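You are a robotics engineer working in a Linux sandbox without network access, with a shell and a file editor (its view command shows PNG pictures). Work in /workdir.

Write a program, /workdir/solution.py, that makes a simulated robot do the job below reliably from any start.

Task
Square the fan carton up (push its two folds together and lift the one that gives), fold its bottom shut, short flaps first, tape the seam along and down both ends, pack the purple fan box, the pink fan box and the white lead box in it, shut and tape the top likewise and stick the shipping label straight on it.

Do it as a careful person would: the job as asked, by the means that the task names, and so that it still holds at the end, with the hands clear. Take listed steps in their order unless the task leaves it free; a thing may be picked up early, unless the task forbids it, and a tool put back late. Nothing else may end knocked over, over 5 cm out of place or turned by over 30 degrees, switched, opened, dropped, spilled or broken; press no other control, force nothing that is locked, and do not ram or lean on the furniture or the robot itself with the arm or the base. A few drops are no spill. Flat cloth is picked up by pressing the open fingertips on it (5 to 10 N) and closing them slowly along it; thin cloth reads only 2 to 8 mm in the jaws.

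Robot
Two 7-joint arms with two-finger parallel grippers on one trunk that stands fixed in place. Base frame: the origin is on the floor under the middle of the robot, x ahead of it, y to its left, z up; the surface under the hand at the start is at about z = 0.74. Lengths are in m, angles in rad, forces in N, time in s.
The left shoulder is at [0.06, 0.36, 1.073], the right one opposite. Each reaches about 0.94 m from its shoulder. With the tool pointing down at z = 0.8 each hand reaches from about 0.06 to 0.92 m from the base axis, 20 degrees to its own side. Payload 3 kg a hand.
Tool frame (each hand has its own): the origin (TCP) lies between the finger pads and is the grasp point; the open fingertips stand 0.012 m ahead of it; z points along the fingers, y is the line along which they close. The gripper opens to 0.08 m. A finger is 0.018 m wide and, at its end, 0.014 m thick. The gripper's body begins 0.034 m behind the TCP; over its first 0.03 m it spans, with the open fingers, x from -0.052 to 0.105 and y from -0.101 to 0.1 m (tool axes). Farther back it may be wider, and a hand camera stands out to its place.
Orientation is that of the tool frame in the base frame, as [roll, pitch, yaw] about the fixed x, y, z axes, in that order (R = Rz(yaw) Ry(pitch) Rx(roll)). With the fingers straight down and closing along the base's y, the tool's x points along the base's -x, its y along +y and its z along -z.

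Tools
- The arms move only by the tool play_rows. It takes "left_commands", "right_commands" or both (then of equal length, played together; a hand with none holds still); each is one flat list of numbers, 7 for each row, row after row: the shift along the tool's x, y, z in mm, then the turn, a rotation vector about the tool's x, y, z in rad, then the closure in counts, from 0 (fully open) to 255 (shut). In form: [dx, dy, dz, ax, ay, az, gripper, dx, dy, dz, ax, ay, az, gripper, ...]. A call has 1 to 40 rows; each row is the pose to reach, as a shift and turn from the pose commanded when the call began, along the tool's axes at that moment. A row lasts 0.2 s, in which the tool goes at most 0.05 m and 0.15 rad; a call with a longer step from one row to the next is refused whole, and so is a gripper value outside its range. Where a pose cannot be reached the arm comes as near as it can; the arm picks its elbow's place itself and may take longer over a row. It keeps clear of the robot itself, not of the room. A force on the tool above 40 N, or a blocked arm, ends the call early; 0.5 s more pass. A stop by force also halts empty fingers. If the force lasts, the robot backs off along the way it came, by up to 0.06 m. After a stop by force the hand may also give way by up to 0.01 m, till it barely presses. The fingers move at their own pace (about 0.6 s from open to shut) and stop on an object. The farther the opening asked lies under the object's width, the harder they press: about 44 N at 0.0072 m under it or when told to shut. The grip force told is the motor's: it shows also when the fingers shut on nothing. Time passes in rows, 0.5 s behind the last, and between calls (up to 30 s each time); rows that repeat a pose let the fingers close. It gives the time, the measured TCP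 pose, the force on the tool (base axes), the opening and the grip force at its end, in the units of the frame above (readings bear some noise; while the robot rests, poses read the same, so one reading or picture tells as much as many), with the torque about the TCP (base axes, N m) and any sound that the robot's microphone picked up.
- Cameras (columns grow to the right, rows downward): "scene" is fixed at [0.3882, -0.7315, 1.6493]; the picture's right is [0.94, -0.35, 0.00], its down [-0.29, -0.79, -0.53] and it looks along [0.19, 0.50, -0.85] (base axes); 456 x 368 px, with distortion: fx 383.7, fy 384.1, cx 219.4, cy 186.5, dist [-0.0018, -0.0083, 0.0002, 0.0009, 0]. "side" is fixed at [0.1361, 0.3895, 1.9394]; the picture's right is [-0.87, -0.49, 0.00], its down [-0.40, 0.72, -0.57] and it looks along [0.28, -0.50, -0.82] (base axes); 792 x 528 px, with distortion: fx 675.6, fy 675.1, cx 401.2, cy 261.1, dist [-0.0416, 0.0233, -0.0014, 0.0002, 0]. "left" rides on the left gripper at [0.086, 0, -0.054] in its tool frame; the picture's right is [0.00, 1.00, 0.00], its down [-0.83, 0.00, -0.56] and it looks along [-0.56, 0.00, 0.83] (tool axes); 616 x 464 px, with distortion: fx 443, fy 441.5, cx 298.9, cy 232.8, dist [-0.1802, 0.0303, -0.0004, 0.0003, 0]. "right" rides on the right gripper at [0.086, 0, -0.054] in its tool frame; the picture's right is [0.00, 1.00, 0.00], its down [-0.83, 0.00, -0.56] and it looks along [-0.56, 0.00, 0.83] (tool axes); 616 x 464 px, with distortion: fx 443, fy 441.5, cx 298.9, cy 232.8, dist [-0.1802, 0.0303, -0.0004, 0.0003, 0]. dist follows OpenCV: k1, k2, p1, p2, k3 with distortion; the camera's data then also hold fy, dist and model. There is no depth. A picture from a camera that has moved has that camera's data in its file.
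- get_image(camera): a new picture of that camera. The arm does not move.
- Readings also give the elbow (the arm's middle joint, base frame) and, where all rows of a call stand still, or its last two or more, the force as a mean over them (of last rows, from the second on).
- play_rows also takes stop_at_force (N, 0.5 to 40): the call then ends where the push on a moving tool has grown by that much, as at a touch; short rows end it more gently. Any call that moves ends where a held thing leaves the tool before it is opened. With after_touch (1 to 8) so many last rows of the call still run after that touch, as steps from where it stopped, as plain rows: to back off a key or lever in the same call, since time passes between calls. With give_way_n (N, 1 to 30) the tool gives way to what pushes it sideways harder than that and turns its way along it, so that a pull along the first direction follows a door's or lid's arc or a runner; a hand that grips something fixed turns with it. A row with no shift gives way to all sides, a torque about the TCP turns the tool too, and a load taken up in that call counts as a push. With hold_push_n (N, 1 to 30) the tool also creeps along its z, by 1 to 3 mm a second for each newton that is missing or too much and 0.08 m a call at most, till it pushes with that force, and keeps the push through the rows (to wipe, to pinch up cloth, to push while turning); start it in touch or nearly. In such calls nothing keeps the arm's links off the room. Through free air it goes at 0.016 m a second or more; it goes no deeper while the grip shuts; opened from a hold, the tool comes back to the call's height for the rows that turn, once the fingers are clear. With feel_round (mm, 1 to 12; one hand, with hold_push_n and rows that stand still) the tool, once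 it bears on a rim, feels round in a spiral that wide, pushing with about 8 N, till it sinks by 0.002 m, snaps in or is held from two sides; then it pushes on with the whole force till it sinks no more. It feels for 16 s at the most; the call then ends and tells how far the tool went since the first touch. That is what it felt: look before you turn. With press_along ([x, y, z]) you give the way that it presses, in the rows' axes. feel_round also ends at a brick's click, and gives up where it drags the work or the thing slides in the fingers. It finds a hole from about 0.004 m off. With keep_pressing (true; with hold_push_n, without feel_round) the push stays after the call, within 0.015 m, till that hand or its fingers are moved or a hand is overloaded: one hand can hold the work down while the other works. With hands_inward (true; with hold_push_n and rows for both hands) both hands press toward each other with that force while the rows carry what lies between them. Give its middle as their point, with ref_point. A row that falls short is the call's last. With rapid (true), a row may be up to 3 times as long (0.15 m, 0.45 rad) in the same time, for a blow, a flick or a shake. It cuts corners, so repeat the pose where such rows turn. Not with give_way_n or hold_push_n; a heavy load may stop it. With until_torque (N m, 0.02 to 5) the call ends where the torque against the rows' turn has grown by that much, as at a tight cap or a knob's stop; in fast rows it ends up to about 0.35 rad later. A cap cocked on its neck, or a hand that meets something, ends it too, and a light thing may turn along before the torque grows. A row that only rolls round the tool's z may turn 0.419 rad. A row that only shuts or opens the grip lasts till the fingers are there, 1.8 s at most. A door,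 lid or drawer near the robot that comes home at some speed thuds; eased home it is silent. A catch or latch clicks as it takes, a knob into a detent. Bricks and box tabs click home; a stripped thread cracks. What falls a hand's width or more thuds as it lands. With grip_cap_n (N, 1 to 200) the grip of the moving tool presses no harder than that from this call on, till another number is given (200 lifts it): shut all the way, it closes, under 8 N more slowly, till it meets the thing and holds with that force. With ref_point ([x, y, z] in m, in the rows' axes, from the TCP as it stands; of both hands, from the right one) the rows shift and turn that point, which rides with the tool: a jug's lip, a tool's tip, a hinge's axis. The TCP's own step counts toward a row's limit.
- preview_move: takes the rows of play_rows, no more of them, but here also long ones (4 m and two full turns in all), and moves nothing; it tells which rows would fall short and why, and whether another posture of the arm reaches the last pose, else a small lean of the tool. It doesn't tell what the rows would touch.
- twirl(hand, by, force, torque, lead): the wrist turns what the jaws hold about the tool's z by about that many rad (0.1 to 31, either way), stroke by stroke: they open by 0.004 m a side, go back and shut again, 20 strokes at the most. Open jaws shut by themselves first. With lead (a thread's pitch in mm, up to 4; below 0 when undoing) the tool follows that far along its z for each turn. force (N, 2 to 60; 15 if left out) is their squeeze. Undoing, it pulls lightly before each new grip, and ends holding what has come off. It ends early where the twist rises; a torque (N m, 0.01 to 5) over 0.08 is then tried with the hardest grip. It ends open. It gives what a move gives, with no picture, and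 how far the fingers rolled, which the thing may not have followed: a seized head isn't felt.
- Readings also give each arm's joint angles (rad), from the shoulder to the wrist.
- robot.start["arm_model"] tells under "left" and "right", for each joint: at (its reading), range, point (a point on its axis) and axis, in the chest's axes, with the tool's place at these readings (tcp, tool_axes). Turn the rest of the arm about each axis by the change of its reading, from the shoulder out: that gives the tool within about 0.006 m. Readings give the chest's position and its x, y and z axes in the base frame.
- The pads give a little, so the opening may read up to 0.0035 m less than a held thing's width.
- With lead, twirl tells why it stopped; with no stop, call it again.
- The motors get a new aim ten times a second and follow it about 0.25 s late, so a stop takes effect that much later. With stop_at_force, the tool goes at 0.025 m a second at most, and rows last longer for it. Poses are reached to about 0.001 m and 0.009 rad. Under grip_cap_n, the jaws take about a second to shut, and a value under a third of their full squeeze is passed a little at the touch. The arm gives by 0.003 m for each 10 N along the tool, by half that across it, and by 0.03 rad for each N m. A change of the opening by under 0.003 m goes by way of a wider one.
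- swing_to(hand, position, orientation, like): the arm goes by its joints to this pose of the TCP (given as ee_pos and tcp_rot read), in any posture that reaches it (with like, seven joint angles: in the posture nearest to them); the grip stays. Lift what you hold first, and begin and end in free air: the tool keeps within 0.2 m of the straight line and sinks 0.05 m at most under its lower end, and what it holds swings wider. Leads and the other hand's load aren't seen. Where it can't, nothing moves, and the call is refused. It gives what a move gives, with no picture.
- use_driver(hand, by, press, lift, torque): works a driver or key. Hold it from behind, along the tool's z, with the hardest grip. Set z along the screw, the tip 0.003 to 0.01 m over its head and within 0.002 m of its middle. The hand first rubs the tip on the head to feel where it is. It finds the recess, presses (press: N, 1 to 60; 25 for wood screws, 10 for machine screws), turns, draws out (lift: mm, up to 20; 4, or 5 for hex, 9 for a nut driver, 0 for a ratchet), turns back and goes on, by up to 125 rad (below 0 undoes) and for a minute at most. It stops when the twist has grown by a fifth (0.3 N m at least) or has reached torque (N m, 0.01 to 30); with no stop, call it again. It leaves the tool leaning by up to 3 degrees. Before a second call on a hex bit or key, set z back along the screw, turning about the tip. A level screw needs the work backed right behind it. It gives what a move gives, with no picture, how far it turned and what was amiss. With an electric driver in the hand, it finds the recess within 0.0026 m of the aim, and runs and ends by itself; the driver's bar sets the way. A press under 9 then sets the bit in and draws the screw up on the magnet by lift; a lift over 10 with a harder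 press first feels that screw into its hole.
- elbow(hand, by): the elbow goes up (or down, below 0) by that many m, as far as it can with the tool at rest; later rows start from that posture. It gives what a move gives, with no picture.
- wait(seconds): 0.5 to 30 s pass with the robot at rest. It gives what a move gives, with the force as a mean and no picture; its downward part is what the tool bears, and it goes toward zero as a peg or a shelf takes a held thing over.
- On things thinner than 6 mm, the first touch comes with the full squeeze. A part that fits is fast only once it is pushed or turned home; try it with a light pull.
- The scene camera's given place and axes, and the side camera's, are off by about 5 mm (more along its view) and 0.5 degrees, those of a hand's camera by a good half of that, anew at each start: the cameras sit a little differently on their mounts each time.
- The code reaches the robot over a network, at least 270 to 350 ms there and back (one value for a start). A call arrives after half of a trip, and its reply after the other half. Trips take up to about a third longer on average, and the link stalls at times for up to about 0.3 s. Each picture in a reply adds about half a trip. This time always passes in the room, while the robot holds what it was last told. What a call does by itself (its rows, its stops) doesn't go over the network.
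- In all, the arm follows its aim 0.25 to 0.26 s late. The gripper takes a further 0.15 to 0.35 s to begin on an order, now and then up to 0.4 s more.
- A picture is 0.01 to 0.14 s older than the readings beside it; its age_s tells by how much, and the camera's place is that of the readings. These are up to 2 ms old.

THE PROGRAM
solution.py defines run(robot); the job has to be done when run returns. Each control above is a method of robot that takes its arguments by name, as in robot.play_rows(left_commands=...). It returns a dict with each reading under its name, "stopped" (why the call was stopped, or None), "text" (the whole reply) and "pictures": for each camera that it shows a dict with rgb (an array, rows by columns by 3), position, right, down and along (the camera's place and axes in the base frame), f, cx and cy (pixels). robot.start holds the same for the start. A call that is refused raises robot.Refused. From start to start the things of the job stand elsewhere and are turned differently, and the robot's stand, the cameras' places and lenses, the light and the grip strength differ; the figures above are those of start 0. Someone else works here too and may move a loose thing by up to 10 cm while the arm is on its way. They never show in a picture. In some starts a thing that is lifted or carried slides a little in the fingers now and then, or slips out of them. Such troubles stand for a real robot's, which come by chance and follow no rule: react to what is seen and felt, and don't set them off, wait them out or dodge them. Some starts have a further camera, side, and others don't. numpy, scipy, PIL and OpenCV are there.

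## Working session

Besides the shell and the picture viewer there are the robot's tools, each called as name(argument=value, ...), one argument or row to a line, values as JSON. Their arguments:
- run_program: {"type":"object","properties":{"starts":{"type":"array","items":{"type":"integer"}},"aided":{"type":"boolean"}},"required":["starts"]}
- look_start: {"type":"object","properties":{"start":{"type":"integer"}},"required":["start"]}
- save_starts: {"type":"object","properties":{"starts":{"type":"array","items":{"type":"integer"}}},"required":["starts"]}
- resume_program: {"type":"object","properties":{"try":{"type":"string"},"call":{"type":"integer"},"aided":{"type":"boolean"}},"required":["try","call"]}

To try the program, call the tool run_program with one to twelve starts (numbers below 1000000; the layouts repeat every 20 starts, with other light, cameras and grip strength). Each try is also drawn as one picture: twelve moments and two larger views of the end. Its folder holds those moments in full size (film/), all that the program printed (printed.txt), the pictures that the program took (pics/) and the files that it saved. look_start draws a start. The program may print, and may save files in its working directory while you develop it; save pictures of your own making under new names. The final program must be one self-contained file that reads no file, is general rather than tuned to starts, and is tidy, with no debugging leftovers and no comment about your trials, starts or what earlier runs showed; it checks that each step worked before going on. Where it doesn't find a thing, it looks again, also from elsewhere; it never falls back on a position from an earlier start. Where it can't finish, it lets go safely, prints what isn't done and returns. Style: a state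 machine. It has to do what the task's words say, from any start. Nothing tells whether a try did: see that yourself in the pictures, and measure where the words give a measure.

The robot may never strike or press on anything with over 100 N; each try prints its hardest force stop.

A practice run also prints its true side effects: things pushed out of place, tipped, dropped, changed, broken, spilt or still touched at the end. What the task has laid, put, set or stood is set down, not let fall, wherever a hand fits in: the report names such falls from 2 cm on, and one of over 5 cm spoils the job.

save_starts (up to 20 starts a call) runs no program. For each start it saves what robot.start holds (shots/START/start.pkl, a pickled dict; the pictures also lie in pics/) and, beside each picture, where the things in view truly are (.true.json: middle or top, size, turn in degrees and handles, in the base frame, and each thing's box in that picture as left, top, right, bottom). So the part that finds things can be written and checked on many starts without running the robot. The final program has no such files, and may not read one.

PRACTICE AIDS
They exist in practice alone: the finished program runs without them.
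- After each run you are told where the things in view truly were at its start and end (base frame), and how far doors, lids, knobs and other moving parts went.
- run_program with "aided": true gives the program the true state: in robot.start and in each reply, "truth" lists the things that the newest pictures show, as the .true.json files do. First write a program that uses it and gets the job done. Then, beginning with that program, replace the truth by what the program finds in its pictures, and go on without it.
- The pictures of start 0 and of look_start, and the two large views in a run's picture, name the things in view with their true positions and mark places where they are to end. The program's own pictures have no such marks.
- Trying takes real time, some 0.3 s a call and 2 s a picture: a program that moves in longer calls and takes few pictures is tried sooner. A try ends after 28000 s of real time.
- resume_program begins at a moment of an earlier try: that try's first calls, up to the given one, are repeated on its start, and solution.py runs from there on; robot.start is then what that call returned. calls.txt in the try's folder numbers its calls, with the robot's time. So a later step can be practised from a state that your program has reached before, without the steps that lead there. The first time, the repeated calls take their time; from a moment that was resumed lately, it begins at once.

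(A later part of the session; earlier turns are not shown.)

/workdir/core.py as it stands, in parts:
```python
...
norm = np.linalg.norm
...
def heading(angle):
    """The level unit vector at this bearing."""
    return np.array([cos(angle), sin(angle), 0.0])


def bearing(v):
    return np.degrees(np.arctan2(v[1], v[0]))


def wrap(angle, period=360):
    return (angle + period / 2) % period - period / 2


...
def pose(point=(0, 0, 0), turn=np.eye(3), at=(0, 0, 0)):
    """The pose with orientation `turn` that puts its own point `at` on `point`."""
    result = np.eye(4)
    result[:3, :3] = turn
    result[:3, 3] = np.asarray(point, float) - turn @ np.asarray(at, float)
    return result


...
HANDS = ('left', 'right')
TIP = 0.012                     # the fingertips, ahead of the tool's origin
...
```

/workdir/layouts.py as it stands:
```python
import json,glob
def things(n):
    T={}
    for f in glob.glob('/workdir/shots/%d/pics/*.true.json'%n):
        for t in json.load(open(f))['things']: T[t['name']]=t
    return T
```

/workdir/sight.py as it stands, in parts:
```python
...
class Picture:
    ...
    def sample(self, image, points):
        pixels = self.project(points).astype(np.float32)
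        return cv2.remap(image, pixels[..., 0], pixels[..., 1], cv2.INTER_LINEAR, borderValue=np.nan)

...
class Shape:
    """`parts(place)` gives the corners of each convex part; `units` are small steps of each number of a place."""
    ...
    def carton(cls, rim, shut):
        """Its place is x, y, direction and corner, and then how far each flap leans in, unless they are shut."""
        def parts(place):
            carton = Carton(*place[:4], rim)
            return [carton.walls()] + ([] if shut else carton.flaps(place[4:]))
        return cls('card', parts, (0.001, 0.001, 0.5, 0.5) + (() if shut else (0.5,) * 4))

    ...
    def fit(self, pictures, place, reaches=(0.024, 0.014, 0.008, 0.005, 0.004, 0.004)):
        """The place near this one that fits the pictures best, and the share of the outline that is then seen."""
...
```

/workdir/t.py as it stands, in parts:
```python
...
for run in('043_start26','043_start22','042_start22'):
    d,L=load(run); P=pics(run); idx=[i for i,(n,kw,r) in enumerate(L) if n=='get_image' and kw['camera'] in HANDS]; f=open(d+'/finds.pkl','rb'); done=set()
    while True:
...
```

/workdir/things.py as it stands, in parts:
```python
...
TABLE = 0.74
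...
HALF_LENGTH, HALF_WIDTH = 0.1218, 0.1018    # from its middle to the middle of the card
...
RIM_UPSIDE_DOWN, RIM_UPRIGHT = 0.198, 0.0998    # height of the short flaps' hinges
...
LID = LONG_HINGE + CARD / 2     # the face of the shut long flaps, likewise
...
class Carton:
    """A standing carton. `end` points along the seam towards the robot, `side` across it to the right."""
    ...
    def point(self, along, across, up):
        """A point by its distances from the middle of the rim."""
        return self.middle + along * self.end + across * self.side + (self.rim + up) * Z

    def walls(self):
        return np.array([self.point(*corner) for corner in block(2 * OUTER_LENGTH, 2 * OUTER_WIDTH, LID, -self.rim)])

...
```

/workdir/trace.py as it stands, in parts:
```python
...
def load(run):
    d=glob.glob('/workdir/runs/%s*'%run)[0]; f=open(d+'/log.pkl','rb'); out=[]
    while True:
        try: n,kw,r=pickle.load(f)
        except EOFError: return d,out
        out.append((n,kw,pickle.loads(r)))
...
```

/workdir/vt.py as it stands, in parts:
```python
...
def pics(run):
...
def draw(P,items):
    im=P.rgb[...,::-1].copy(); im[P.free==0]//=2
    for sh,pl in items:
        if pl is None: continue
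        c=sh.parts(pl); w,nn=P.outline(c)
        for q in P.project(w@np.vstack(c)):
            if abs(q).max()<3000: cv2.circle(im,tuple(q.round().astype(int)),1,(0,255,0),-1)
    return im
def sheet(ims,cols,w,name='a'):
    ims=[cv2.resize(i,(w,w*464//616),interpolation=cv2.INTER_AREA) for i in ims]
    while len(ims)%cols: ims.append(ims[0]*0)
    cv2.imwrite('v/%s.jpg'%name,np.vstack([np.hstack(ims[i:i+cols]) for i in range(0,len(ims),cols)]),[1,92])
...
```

```bash
cd /workdir && cat > gunslip.py <<'E'
"""gunslip.py RUN.. : the gun's true centre in the tool's frame (mm) while it is held"""
import sys,glob
from trace import load
exec(open('core.py').read()); exec(open('things.py').read())
for a in sys.argv[1:]:
  for r in sorted(glob.glob('runs/%s*'%a)):
    try: d,L=load(r[5:])
    except Exception: continue
    o=[]; last=None
    for i,(n,kw,x) in enumerate(L):
        if not isinstance(x,dict) or 'right_finger_gap' not in x or not .019<x['right_finger_gap']<.026: continue
        for t in x.get('truth',[]):
            if t['name']=='red tape gun':
                P=pose(x['right_ee_pos'],Rotation.from_euler('xyz',x['right_tcp_rot']).as_matrix())
                q=(np.array(t['centre'])-P[:3,3])@P[:3,:3]*1e3
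                if last is None or norm(q-last)>1.2: o.append('%d:%.1f,%.1f,%.1f'%(i,*q)); last=q
    if o: print(r[5:],' '.join(o))
E
python3 gunslip.py 028 029 03 04; python3 - <<'E'
import sys; sys.path.insert(0,'/workdir')
from trace import load
d,L=load('044_start22')
for i in (102,104,110,120,157): print(i,L[i][0],[t['name'] for t in L[i][2].get('truth',[])])
E
```

```text
028_start6 61:-40.4,17.3,-0.8 68:-41.9,17.3,-0.3 76:-40.0,25.4,-0.7
029_start6 61:-40.4,17.3,-0.8 67:-41.8,16.9,-1.2 79:-40.8,17.3,-0.2
030_start6 61:-40.4,17.3,-0.8 67:-41.9,17.0,-1.1 94:-38.9,18.0,-1.3
031_start6 61:-40.4,17.3,-0.8 67:-41.9,17.0,-1.1 95:-39.5,15.5,-2.1 97:-37.7,16.2,-1.5 98:-36.6,14.7,-2.1 99:-35.2,14.8,-1.2
032_start6 61:-40.4,17.3,-0.8 67:-41.9,17.0,-1.1 92:-41.1,17.6,-0.4 96:-42.1,16.3,-1.2 111:-41.6,17.4,-1.2
033_start6 56:-38.6,17.2,1.1 93:-39.9,16.5,0.9 103:-39.6,17.8,1.6
034_start6 58:-39.1,16.9,2.1 81:-39.9,17.8,2.4 91:-40.2,16.6,1.7 102:-39.6,17.6,2.3
041_start22 85:-33.7,18.0,0.7 88:-34.9,17.8,1.3 97:-33.9,17.2,0.8 102:-34.3,18.5,0.8 105:-35.5,17.2,0.6 117:-34.8,17.9,1.4 118:-35.5,17.0,1.0 127:-35.9,15.5,0.6
041_start26 85:-34.6,17.5,-1.3 101:-35.7,17.5,-0.4 122:-35.6,16.4,-1.1 125:-37.1,15.9,-0.8
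042_start22 91:-39.5,17.1,0.3 94:-39.0,17.5,3.5 111:-38.4,20.9,3.1 121:-40.1,16.9,5.5 126:-41.0,15.9,5.4 131:-40.9,17.6,5.6 134:-40.8,17.9,3.2 135:-40.6,17.4,0.7
042_start26 90:-38.1,17.3,1.3 100:-37.4,18.4,1.4 102:-38.3,16.8,1.5 106:-38.3,18.1,1.7 107:-38.1,16.9,1.4 120:-38.7,15.6,1.1 121:-38.3,16.9,1.3 126:-38.9,17.8,2.0
043_start26 101:-37.1,16.9,-0.6 111:-36.5,18.1,-0.1 115:-38.0,17.3,-0.7 130:-37.6,17.4,0.5 134:-37.6,17.1,-0.7 135:-38.7,15.6,-0.4 139:-38.7,16.9,-0.3
044_start22 106:-39.3,17.8,0.9 109:-39.3,17.1,3.4 117:-38.9,19.0,3.0 119:-39.6,16.6,2.9 120:-40.5,17.8,3.0 129:-39.4,17.0,3.7 138:-41.0,15.7,2.8 142:-41.6,16.7,3.5 145:-40.5,16.8,3.0 149:-41.0,17.4,1.7
102 get_image ['fan carton', 'purple fan box', 'fan carton inside', 'pink fan box', 'white lead box', 'shipping label', 'fan carton right bottom flap', 'fan carton right wall', 'fan carton front bottom flap', 'fan carton back bottom flap', 'fan carton left bottom flap', 'fan carton back wall', 'fan carton right top flap', 'fan carton front top flap', 'fan carton left wall', 'fan carton back top flap']
104 get_image ['fan carton', 'purple fan box', 'fan carton inside', 'pink fan box', 'white lead box', 'shipping label', 'fan carton right bottom flap', 'fan carton right wall', 'fan carton front bottom flap', 'red tape gun', 'fan carton back bottom flap', 'fan carton left bottom flap', 'fan carton back wall', 'fan carton right top flap', 'fan carton front top flap', 'fan carton left wall']
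110 play_rows ['fan carton', 'purple fan box', 'fan carton inside', 'pink fan box', 'white lead box', 'shipping label', 'fan carton right bottom flap', 'red tape gun', 'fan carton right wall', 'fan carton front bottom flap', 'fan carton back bottom flap', 'fan carton left bottom flap', 'fan carton back wall', 'fan carton right top flap', 'fan carton front top flap', 'fan carton left wall']
120 play_rows ['fan carton', 'purple fan box', 'fan carton inside', 'pink fan box', 'white lead box', 'shipping label', 'fan carton right bottom flap', 'red tape gun', 'fan carton right wall', 'fan carton front bottom flap', 'fan carton back bottom flap', 'fan carton left bottom flap', 'fan carton back wall', 'fan carton right top flap', 'fan carton front top flap', 'fan carton left wall']
157 get_image ['fan carton', 'purple fan box', 'fan carton inside', 'pink fan box', 'white lead box', 'shipping label', 'fan carton back bottom flap', 'fan carton front bottom flap', 'fan carton right bottom flap', 'fan carton left bottom flap', 'fan carton back wall', 'fan carton right wall', 'fan carton left wall']
```

```bash
cd /workdir && python3 - <<'E'
import sys,glob
from trace import load
exec(open('core.py').read()); exec(open('things.py').read())
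for run,a,b in (('044_start22',105,112),('042_start22',90,97),('041_start22',84,91),('043_start26',100,107)):
    d,L=load(run); print(run)
    for i in range(a,b):
        n,kw,x=L[i]
        for t in x.get('truth',[]):
            if t['name']=='red tape gun':
                P=pose(x['right_ee_pos'],Rotation.from_euler('xyz',x['right_tcp_rot']).as_matrix())
                q=(np.array(t['centre'])-P[:3,3])@P[:3,:3]*1e3
                print('  ',i,n,'t%.1f'%x['t'],q.round(1),'tilt',t.get('tilt'),'tool z',P[:3,2].round(2),'grip',x['right_grasp_force'],'M',(np.array(x['right_moment'])@P[:3,:3]).round(2),np.round(x['right_joint angles'],1))
print(t)
for r in sorted(glob.glob('runs/0[23]*')):
    try: d,L=load(r[5:])
    except Exception: continue
    o=[i for i,(n,kw,x) in enumerate(L) if n=='get_image' and kw['camera']=='right' and i and isinstance(L[i-1][2],dict) and .019<L[i-1][2].get('right_finger_gap',0)<.026]
    if o: print(r,o)
E
```

```text
044_start22
   105 play_rows t259.0 [-38.8  18.3   0.7] tilt 0 tool z [ 0. -0. -1.] grip 0.1 M [-0.02  0.   -0.02] [-0.4  0.7 -0.1  1.9  0.1  0.6 -0.2]
   106 play_rows t260.9 [-39.3  17.8   0.9] tilt 0 tool z [ 0. -0. -1.] grip 24.0 M [ 0.02 -0.01 -0.04] [-0.4  0.7 -0.1  1.9  0.1  0.6 -0.2]
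   107 play_rows t262.8 [-39.6  17.2   0.8] tilt 1 tool z [-0.01 -0.   -1.  ] grip 24.1 M [ 0.07  0.27 -0.02] [-0.4  0.6 -0.1  1.9  0.1  0.7 -0.2]
   108 play_rows t266.4 [-39.2  17.4   1.5] tilt 0 tool z [-0. -0. -1.] grip 23.6 M [0.04 0.25 0.02] [-0.3 -0.4 -0.   2.2 -0.   1.3 -0. ]
   109 swing_to t269.6 [-39.3  17.1   3.4] tilt 93 tool z [-0.45  0.89 -0.  ] grip 24.3 M [-0.    0.01  0.13] [-0.4 -0.3 -0.   2.   1.3  2.5  1. ]
   110 play_rows t272.8 [-39.   17.5   2.3] tilt 93 tool z [-0.45  0.89 -0.  ] grip 24.1 M [-0.   -0.03  0.16] [-0.2  0.5  0.2  1.5  1.3  1.9  0.8]
   111 play_rows t275.6 [-39.7  17.1   2.8] tilt 93 tool z [-0.45  0.89 -0.  ] grip 23.6 M [-0.02  0.    0.08] [-0.1  0.7  0.2  1.4  1.2  1.9  0.9]
042_start22
   90 play_rows t217.3 [-39.1  18.4  -0.1] tilt 0 tool z [ 0.  0. -1.] grip 0.1 M [-0.01  0.01 -0.01] [-0.4  0.7 -0.1  1.9  0.1  0.6 -0.2]
   91 play_rows t219.3 [-39.5  17.1   0.3] tilt 0 tool z [-0. -0. -1.] grip 24.5 M [-0.03 -0.01 -0.04] [-0.4  0.7 -0.1  1.9  0.1  0.6 -0.2]
   92 play_rows t221.1 [-39.3  17.7   0.8] tilt 1 tool z [-0.01 -0.01 -1.  ] grip 24.2 M [0.08 0.29 0.02] [-0.4  0.6 -0.1  1.9  0.   0.7 -0.2]
   93 play_rows t224.0 [-38.8  16.9   0.7] tilt 1 tool z [-0. -0. -1.] grip 23.3 M [0.11 0.33 0.03] [-0.3 -0.4 -0.   2.2 -0.   1.3 -0. ]
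   94 swing_to t227.2 [-39.   17.5   3.5] tilt 94 tool z [-0.47  0.88 -0.01] grip 24.3 M [-0.03 -0.07  0.14] [-0.4 -0.3 -0.   2.   1.3  2.5  1. ]
   95 play_rows t230.2 [-39.2  16.6   3.4] tilt 94 tool z [-0.47  0.88  0.  ] grip 23.8 M [ 0.   -0.05  0.14] [-0.2  0.6  0.2  1.5  1.3  1.9  0.8]
   96 play_rows t233.0 [-39.2  17.6   3. ] tilt 94 tool z [-0.47  0.88 -0.  ] grip 23.7 M [ 0.   -0.01  0.14] [-0.1  0.7  0.2  1.5  1.2  1.9  0.7]
041_start22
   84 play_rows t208.5 [-33.8  20.9   0.2] tilt 0 tool z [-0. -0. -1.] grip 0.1 M [0.   0.01 0.03] [-0.4  0.7 -0.1  1.8  0.1  0.6 -0.2]
   85 play_rows t210.6 [-33.7  18.    0.7] tilt 0 tool z [ 0. -0. -1.] grip 23.5 M [-0.02 -0.06 -0.19] [-0.4  0.7 -0.1  1.8  0.1  0.6 -0.3]
   86 play_rows t212.4 [-34.3  17.7   1.4] tilt 1 tool z [-0.01 -0.   -1.  ] grip 24.5 M [ 0.07  0.25 -0.02] [-0.4  0.6 -0.1  1.9  0.1  0.7 -0.2]
   87 play_rows t216.0 [-34.6  17.4   0.5] tilt 1 tool z [-0. -0. -1.] grip 24.2 M [0.08 0.23 0.01] [-0.3 -0.4 -0.   2.2 -0.   1.3 -0. ]
   88 swing_to t219.3 [-34.9  17.8   1.3] tilt 91 tool z [-0.44  0.9  -0.  ] grip 24.1 M [ 0.03 -0.01  0.15] [-0.4 -0.3 -0.   2.   1.3  2.5  1. ]
   89 play_rows t222.9 [-34.5  17.1   0.6] tilt 91 tool z [-0.45  0.9   0.  ] grip 24.5 M [-0.01 -0.02  0.13] [-0.2  0.6  0.2  1.5  1.3  1.9  0.8]
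   90 play_rows t226.4 [-34.5  17.5   1.3] tilt 91 tool z [-0.45  0.89  0.  ] grip 23.6 M [ 0.03 -0.    0.14] [-0.1  0.7  0.2  1.5  1.2  1.9  0.7]
043_start26
   100 play_rows t233.3 [-36.8  15.8  -0.8] tilt 0 tool z [-0. -0. -1.] grip 0.0 M [ 0.01 -0.06 -0.03] [-0.3  0.5 -0.1  2.4  0.1  0.3 -0.3]
   101 play_rows t235.3 [-37.1  16.9  -0.6] tilt 0 tool z [-0. -0. -1.] grip 27.3 M [-0.1   0.11  0.15] [-0.3  0.5 -0.1  2.4  0.1  0.3 -0.3]
   102 play_rows t237.2 [-36.4  17.6  -0.1] tilt 1 tool z [-0.01 -0.   -1.  ] grip 26.9 M [0.07 0.26 0.  ] [-0.3  0.2 -0.1  2.4  0.   0.5 -0.3]
   103 play_rows t239.9 [-36.6  17.   -0.3] tilt 1 tool z [-0.01  0.   -1.  ] grip 27.2 M [0.09 0.27 0.01] [-0.2 -0.4 -0.   2.2 -0.   1.3 -0.1]
   104 swing_to t243.1 [-37.4  17.5  -0.3] tilt 91 tool z [-0.51  0.86 -0.  ] grip 26.4 M [ 0.04 -0.    0.14] [-0.4 -0.3  0.   2.1  1.3  2.5  1. ]
   105 play_rows t246.9 [-37.4  17.4  -0.5] tilt 91 tool z [-0.51  0.86 -0.  ] grip 26.8 M [-0.02  0.03  0.14] [-0.1  0.6  0.3  1.5  1.3  1.8  0.9]
   106 play_rows t250.5 [-37.4  17.7  -0.1] tilt 91 tool z [-0.5   0.87  0.01] grip 26.9 M [-0.    0.02  0.13] [-0.   0.8  0.3  1.4  1.2  1.8  0.9]
{'name': 'fan carton front top flap', 'centre': [0.476, -0.031, 0.79], 'handles': [[0.476, -0.031, 0.748]], 'moves': 'turns', 'axis': [-0.86, -0.51, 0.0], 'pivot': [0.477, -0.032, 0.841], 'now': -0.7, 'shut_open': [90.0, 0.0]}
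```

```bash
cd /workdir && cat > su.py <<'E'
"""su.py RUN.. : the start of standing up, in the flat carton's true frame (mm from the left fold / right fold)"""
import sys,glob
from trace import load
exec(open('core.py').read()); exec(open('things.py').read())
for a in sys.argv[1:]:
  for r in sorted(glob.glob('runs/%s*'%a)):
    try: d,L=load(r[5:])
    except Exception: continue
    src=open(d+'/solution.py').read().split('\n'); T={}; c0=None; g=max([x.get(h+'_grasp_force',0) for n,kw,x in L if isinstance(x,dict) for h in HANDS])
    print(r[5:],'grip %.0f'%g)
    for i,(n,kw,x) in enumerate(L):
        if not isinstance(x,dict): continue
        for t in x.get('truth',[]): T[t['name']]=t
        w=kw.get('where',[])
        if n!='play_rows' or not w or w[0][0]!='stand_up': continue
        line=src[w[0][1]-1]; k=[s for s in('beside','pushed','started','raised') if s in line]
        if not k: continue
        c=T['fan carton']; u=heading(c['yaw']); v=np.cross(Z,u)
        if c0 is None: c0=np.array(c['centre']); c0[2]=TABLE
        o='  %-7s'%k[0]
        for h,s in(('left',-.12),('right',.32)):
            P=pose(x[h+'_ee_pos'],Rotation.from_euler('xyz',x[h+'_tcp_rot']).as_matrix()); e=(P@[-.009,0,TIP,1])[:3]-c0-u*s
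            o+=' %s %5.1f %5.1f z%5.1f F%5.1f,%4.1f'%(h[0],e@u*1e3,e@v*1e3,e[2]*1e3,np.array(x[h+'_force'])@u,x[h+'_force'][2])
        print(o,'lw',T['fan carton left wall']['now'],'tilt',c['tilt'],'c %.0f,%.0f'%((np.array(c['centre'])-c0)@u*1e3,(np.array(c['centre'])-c0)@v*1e3))
E
python3 su.py 034 041 043 044
```

```text
034_start6 grip 34
  beside  l -11.5  -0.3 z  2.2 F -0.6,-0.4 r   8.7   1.2 z  5.5 F -0.3, 0.0 lw 2.0 tilt 0 c 0,0
  pushed  l  -2.0   1.6 z  1.4 F-25.5, 5.0 r  -0.0   0.2 z  4.9 F 29.4, 2.2 lw 2.0 tilt 0 c -1,0
  started l  -7.1   1.6 z  1.4 F-13.4, 2.5 r -12.5   0.8 z 79.7 F 18.5, 2.3 lw 2.1 tilt 10 c -7,0
  raised  l 101.2   2.3 z200.4 F -6.9, 1.2 r -163.6   1.9 z199.4 F  7.9, 1.7 lw 135.0 tilt 56 c 48,2
041_start22 grip 25
  beside  l -12.7   0.5 z  2.3 F  0.3, 0.0 r   4.2   3.4 z  5.3 F -0.4, 0.4 lw 2.0 tilt 0 c 0,0
  pushed  l  -6.0   2.4 z  1.8 F-25.9, 5.3 r  -4.0   2.9 z  4.7 F 25.9, 1.1 lw 2.0 tilt 0 c -5,0
  started l -10.0   1.7 z  1.9 F-13.2, 3.2 r -15.5   3.4 z 79.6 F 17.0, 2.6 lw 2.1 tilt 10 c -10,-0
  raised  l  97.7   2.3 z200.8 F -8.7, 1.2 r -167.0   3.6 z199.5 F  6.6, 0.1 lw 135.0 tilt 56 c 44,0
041_start26 grip 28
  beside  l  -8.3  -1.1 z  1.9 F  0.1,-0.9 r   7.4   6.9 z  6.9 F  0.2, 0.0 lw 2.0 tilt 0 c 0,0
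  pushed  l  -1.9  -1.1 z  1.7 F-28.4,10.0 r  -0.1   5.9 z  8.1 F 30.4, 0.1 lw 2.0 tilt 0 c -1,0
  started l  -3.3  -1.4 z  1.9 F -7.0, 2.1 r -17.8   5.3 z 81.7 F  8.5, 1.4 lw 24.2 tilt 0 c -1,-1
  raised  l 101.0  -1.5 z198.0 F-11.4,-0.6 r -164.2   4.2 z200.9 F 10.2,-0.8 lw 135.0 tilt 55 c 51,-1
043_start22 grip 25
  beside  l -11.6   5.7 z  3.3 F  0.4,-0.2 r   8.3  -0.7 z  5.7 F  0.9, 0.5 lw 2.0 tilt 0 c 0,0
  pushed  l  -3.1   4.7 z  2.5 F-23.0, 6.9 r  -1.5   3.6 z  5.1 F 23.7, 0.4 lw 2.0 tilt 0 c -3,1
  started l  -7.4   6.4 z  2.5 F-11.2, 1.6 r -13.4  -1.0 z 80.7 F 13.9, 2.3 lw 2.1 tilt 10 c -8,1
  raised  l  99.2   5.3 z199.6 F -6.2,-0.4 r -164.1   1.0 z199.1 F  5.6,-1.2 lw 135.0 tilt 55 c 48,1
043_start26 grip 28
  beside  l -11.8   2.7 z  0.3 F  0.9, 2.8 r   5.9   4.2 z  3.0 F -0.5,-0.1 lw 2.0 tilt 0 c 0,0
  pushed  l  -4.4   4.0 z  0.4 F-27.9, 9.2 r  -1.4   2.4 z  4.9 F 27.6, 0.2 lw 2.5 tilt 0 c -3,1
  started l  -4.8   3.7 z  0.3 F -7.6, 3.5 r -18.7   3.2 z 79.8 F  8.9, 1.3 lw 24.6 tilt 0 c -2,0
  raised  l 100.4   4.2 z199.6 F -3.5, 3.3 r -164.3   3.2 z199.8 F  2.4,-0.4 lw 135.0 tilt 55 c 48,1
044_start22 grip 25
  beside  l -10.1   4.8 z  3.0 F -0.8, 0.3 r   7.9   0.7 z  5.3 F -0.8, 0.4 lw 2.0 tilt 0 c 0,0
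  pushed  l  -2.6   3.9 z  3.5 F-25.3, 8.1 r  -1.1   4.7 z  4.9 F 27.1, 0.5 lw 2.0 tilt 0 c -2,1
  started l  -6.8   5.6 z  3.2 F-12.3, 3.0 r -12.8   0.4 z 80.2 F 17.2, 2.8 lw 2.1 tilt 10 c -7,1
  raised  l 100.2   3.8 z199.8 F -6.1,-1.0 r -164.7   5.0 z199.7 F  5.9, 2.2 lw 135.0 tilt 55 c 49,1
044_start26 grip 0
  beside  l -11.0   3.4 z  3.2 F -0.4,-0.4 r   7.7   4.5 z  4.8 F  0.4,-0.5 lw 2.0 tilt 0 c 0,0
  pushed  l  -1.6   3.5 z  3.3 F-25.6,10.0 r  -0.2   3.4 z  6.0 F 26.0,-1.1 lw 2.0 tilt 0 c -1,-1
  started l  -6.5   3.4 z  3.0 F-14.0, 4.8 r -13.3   5.3 z 80.4 F 15.6, 1.7 lw 5.8 tilt 8 c -7,0
  raised  l 103.1   3.3 z199.4 F -0.4, 0.4 r -166.2   4.5 z200.0 F  0.4,-0.5 lw 2.2 tilt 0 c -12,-3
```

```bash
cd /workdir && cat vt.py | head -30; python3 - <<'E'
s=open('sight.py').read()
s+='''

def seam_of(picture, carton):
    """The shut carton, moved onto the dark line between its long flaps; or None if there is no such line."""
    alongs, step = np.linspace(-0.11, 0.11, 45), 0.0005
    acrosses = np.arange(-70, 71) * step
    brightness = np.where(picture.free > 0, picture.tone[..., 2], np.nan).astype(np.float32)
    view = picture.sample(brightness, carton.point(alongs[:, None, None], acrosses[:, None], LID))
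    groove = np.clip(np.nan_to_num(np.minimum(view[:, :-16], view[:, 16:]) - view[:, 8:-8]), 0, 0.5)
    lines = [(offset, slope) for offset in range(-36, 37) for slope in range(-24, 25)]
    depths = np.array([groove[range(45), np.round(62 + offset + slope * alongs / 0.11).astype(int)].mean() for offset, slope in lines])
    if depths.max() < 0.06:
        return None
    offset, slope = np.array(lines)[depths > 0.9 * depths.max()].mean(0) * step
    x, y, _ = carton.point(0, offset, 0)
    return Carton(x, y, carton.direction + np.degrees(slope / 0.11), carton.corner, carton.rim)
'''
open('sight.py','w').write(s)
E
cat > t_seam.py <<'E'
exec(open('vt.py').read())
for run in sys.argv[1:]:
    d,L=load(run); P=pics(run); idx=[i for i,(n,kw,r) in enumerate(L) if n=='get_image' and kw['camera'] in HANDS]
    f=open(d+'/finds.pkl','rb')
    while True:
        try: n,fn,name,g,(pl,s),T=pickle.load(f)
        except EOFError: break
        if name!='carton' or len(g)!=4 or not any(w[0]=='fold' for w in L[n][1]['where']): continue
        t=T['fan carton']; u=heading(t['yaw']); u=u if u[0]<0 else -u; w=np.cross(Z,u); mid=np.array(t['centre'])+w*HALF_WIDTH
        c=Carton(*pl,RIM_UPSIDE_DOWN if t['centre'][2]>.84 else RIM_UPRIGHT); e=seam_of(P[idx.index(n)],c)
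        print(run,n,'lw',T['fan carton left wall']['now'],*['| across %.1f along %.1f dir %.1f'%((k.middle-mid)@w*1e3,(k.middle-mid)@u*1e3,wrap(k.direction-bearing(u))) for k in(c,e) if k])
E
python3 t_seam.py 041_start22 041_start26 042_start22 042_start26 043_start26 044_start22
```

```text
import glob,sys,time,pickle,os
for f in('core.py','things.py','sight.py','layouts.py'): exec(open(f).read())
from trace import load
np.set_printoptions(precision=1,suppress=True,linewidth=200)
def pics(run):
    d,L=load(run); grey={}; M={h:Mount() for h in HANDS}; out=[]; last=L[0][2]
    for n,kw,r in L:
        if n=='get_image':
            c=kw['camera']
            if c not in HANDS: continue
            p=r['pictures'][c]; grey.setdefault(c,table_tone(p['rgb'])); P=Picture(p,M[c],grey[c],last[c+'_finger_gap']); len(M[c].views)<7 and M[c].learn(P); P.rgb=p['rgb']; P.cam=c; P.where=kw['where']; out.append(P)
        elif isinstance(r,dict): last=r
    return out
def draw(P,items):
    im=P.rgb[...,::-1].copy(); im[P.free==0]//=2
    for sh,pl in items:
        if pl is None: continue
        c=sh.parts(pl); w,nn=P.outline(c)
        for q in P.project(w@np.vstack(c)):
            if abs(q).max()<3000: cv2.circle(im,tuple(q.round().astype(int)),1,(0,255,0),-1)
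    return im
def sheet(ims,cols,w,name='a'):
    ims=[cv2.resize(i,(w,w*464//616),interpolation=cv2.INTER_AREA) for i in ims]
    while len(ims)%cols: ims.append(ims[0]*0)
    cv2.imwrite('v/%s.jpg'%name,np.vstack([np.hstack(ims[i:i+cols]) for i in range(0,len(ims),cols)]),[1,92])
def tru(n):
    T=things(n%20); o={}
    for k,nm in(('purple','purple fan box'),('pink','pink fan box'),('white','white lead box'),('label','shipping label')): o[k]=np.array([*T[nm]['centre'][:2],T[nm]['yaw']+90])
    if 'fan carton' in T: c=T['fan carton']; o['flat']=np.array([*(np.array(c['centre'])+.1*heading(c['yaw']))[:2],c['yaw']])
    return o
041_start22 77 lw 88.1 | across -10.5 along 2.7 dir -0.8 | across -0.6 along 2.6 dir -0.3
041_start26 77 lw 88.1 | across -0.3 along 3.3 dir 0.2 | across 0.9 along 3.3 dir 0.2
042_start22 83 lw 88.1 | across -3.3 along 6.3 dir 0.1 | across 0.5 along 6.2 dir -0.1
042_start26 82 lw 88.1 | across -3.5 along 5.9 dir -0.4 | across -0.4 along 5.9 dir -0.3
043_start26 93 lw 88.1 | across -3.4 along 3.9 dir 0.3 | across 0.3 along 3.8 dir 0.5
044_start22 98 lw 88.1 | across -7.2 along 7.4 dir -0.5 | across 1.5 along 7.3 dir -0.1
```

```bash
cd /workdir && cat >> t_seam.py <<'E'
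        def slid(p): return Carton(*e.point(p[0],0,0)[:2],e.direction,p[1],e.rim)
        for reaches in ((.012,.008,.005,.004),):
            p,seen=Shape('card',lambda p:[slid(p).walls()],(.001,.5)).fit([P[idx.index(n)]],[0,90],reaches); k=slid(p)
            print('      along %.1f corner %.1f seen %.2f'%((k.middle-mid)@u*1e3,k.corner,seen)); ims.append(draw(P[idx.index(n)],[(Shape.carton(e.rim,True),k.place)]))
sheet(ims,3,460)
E
sed -i 's/^for run in sys.argv/ims=[]\nfor run in sys.argv/' t_seam.py; python3 t_seam.py 041_start22 041_start26 042_start22 042_start26 043_start26 044_start22
```

```text
041_start22 77 lw 88.1 | across -10.5 along 2.7 dir -0.8 | across -0.6 along 2.6 dir -0.3
      along 4.8 corner 90.4 seen 0.50
041_start26 77 lw 88.1 | across -0.3 along 3.3 dir 0.2 | across 0.9 along 3.3 dir 0.2
      along 7.0 corner 87.5 seen 0.70
042_start22 83 lw 88.1 | across -3.3 along 6.3 dir 0.1 | across 0.5 along 6.2 dir -0.1
      along 6.0 corner 91.4 seen 0.57
042_start26 82 lw 88.1 | across -3.5 along 5.9 dir -0.4 | across -0.4 along 5.9 dir -0.3
      along 6.0 corner 89.7 seen 0.73
043_start26 93 lw 88.1 | across -3.4 along 3.9 dir 0.3 | across 0.3 along 3.8 dir 0.5
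      along 3.9 corner 89.8 seen 0.62
044_start22 98 lw 88.1 | across -7.2 along 7.4 dir -0.5 | across 1.5 along 7.3 dir -0.1
      along 6.6 corner 91.5 seen 0.38
```

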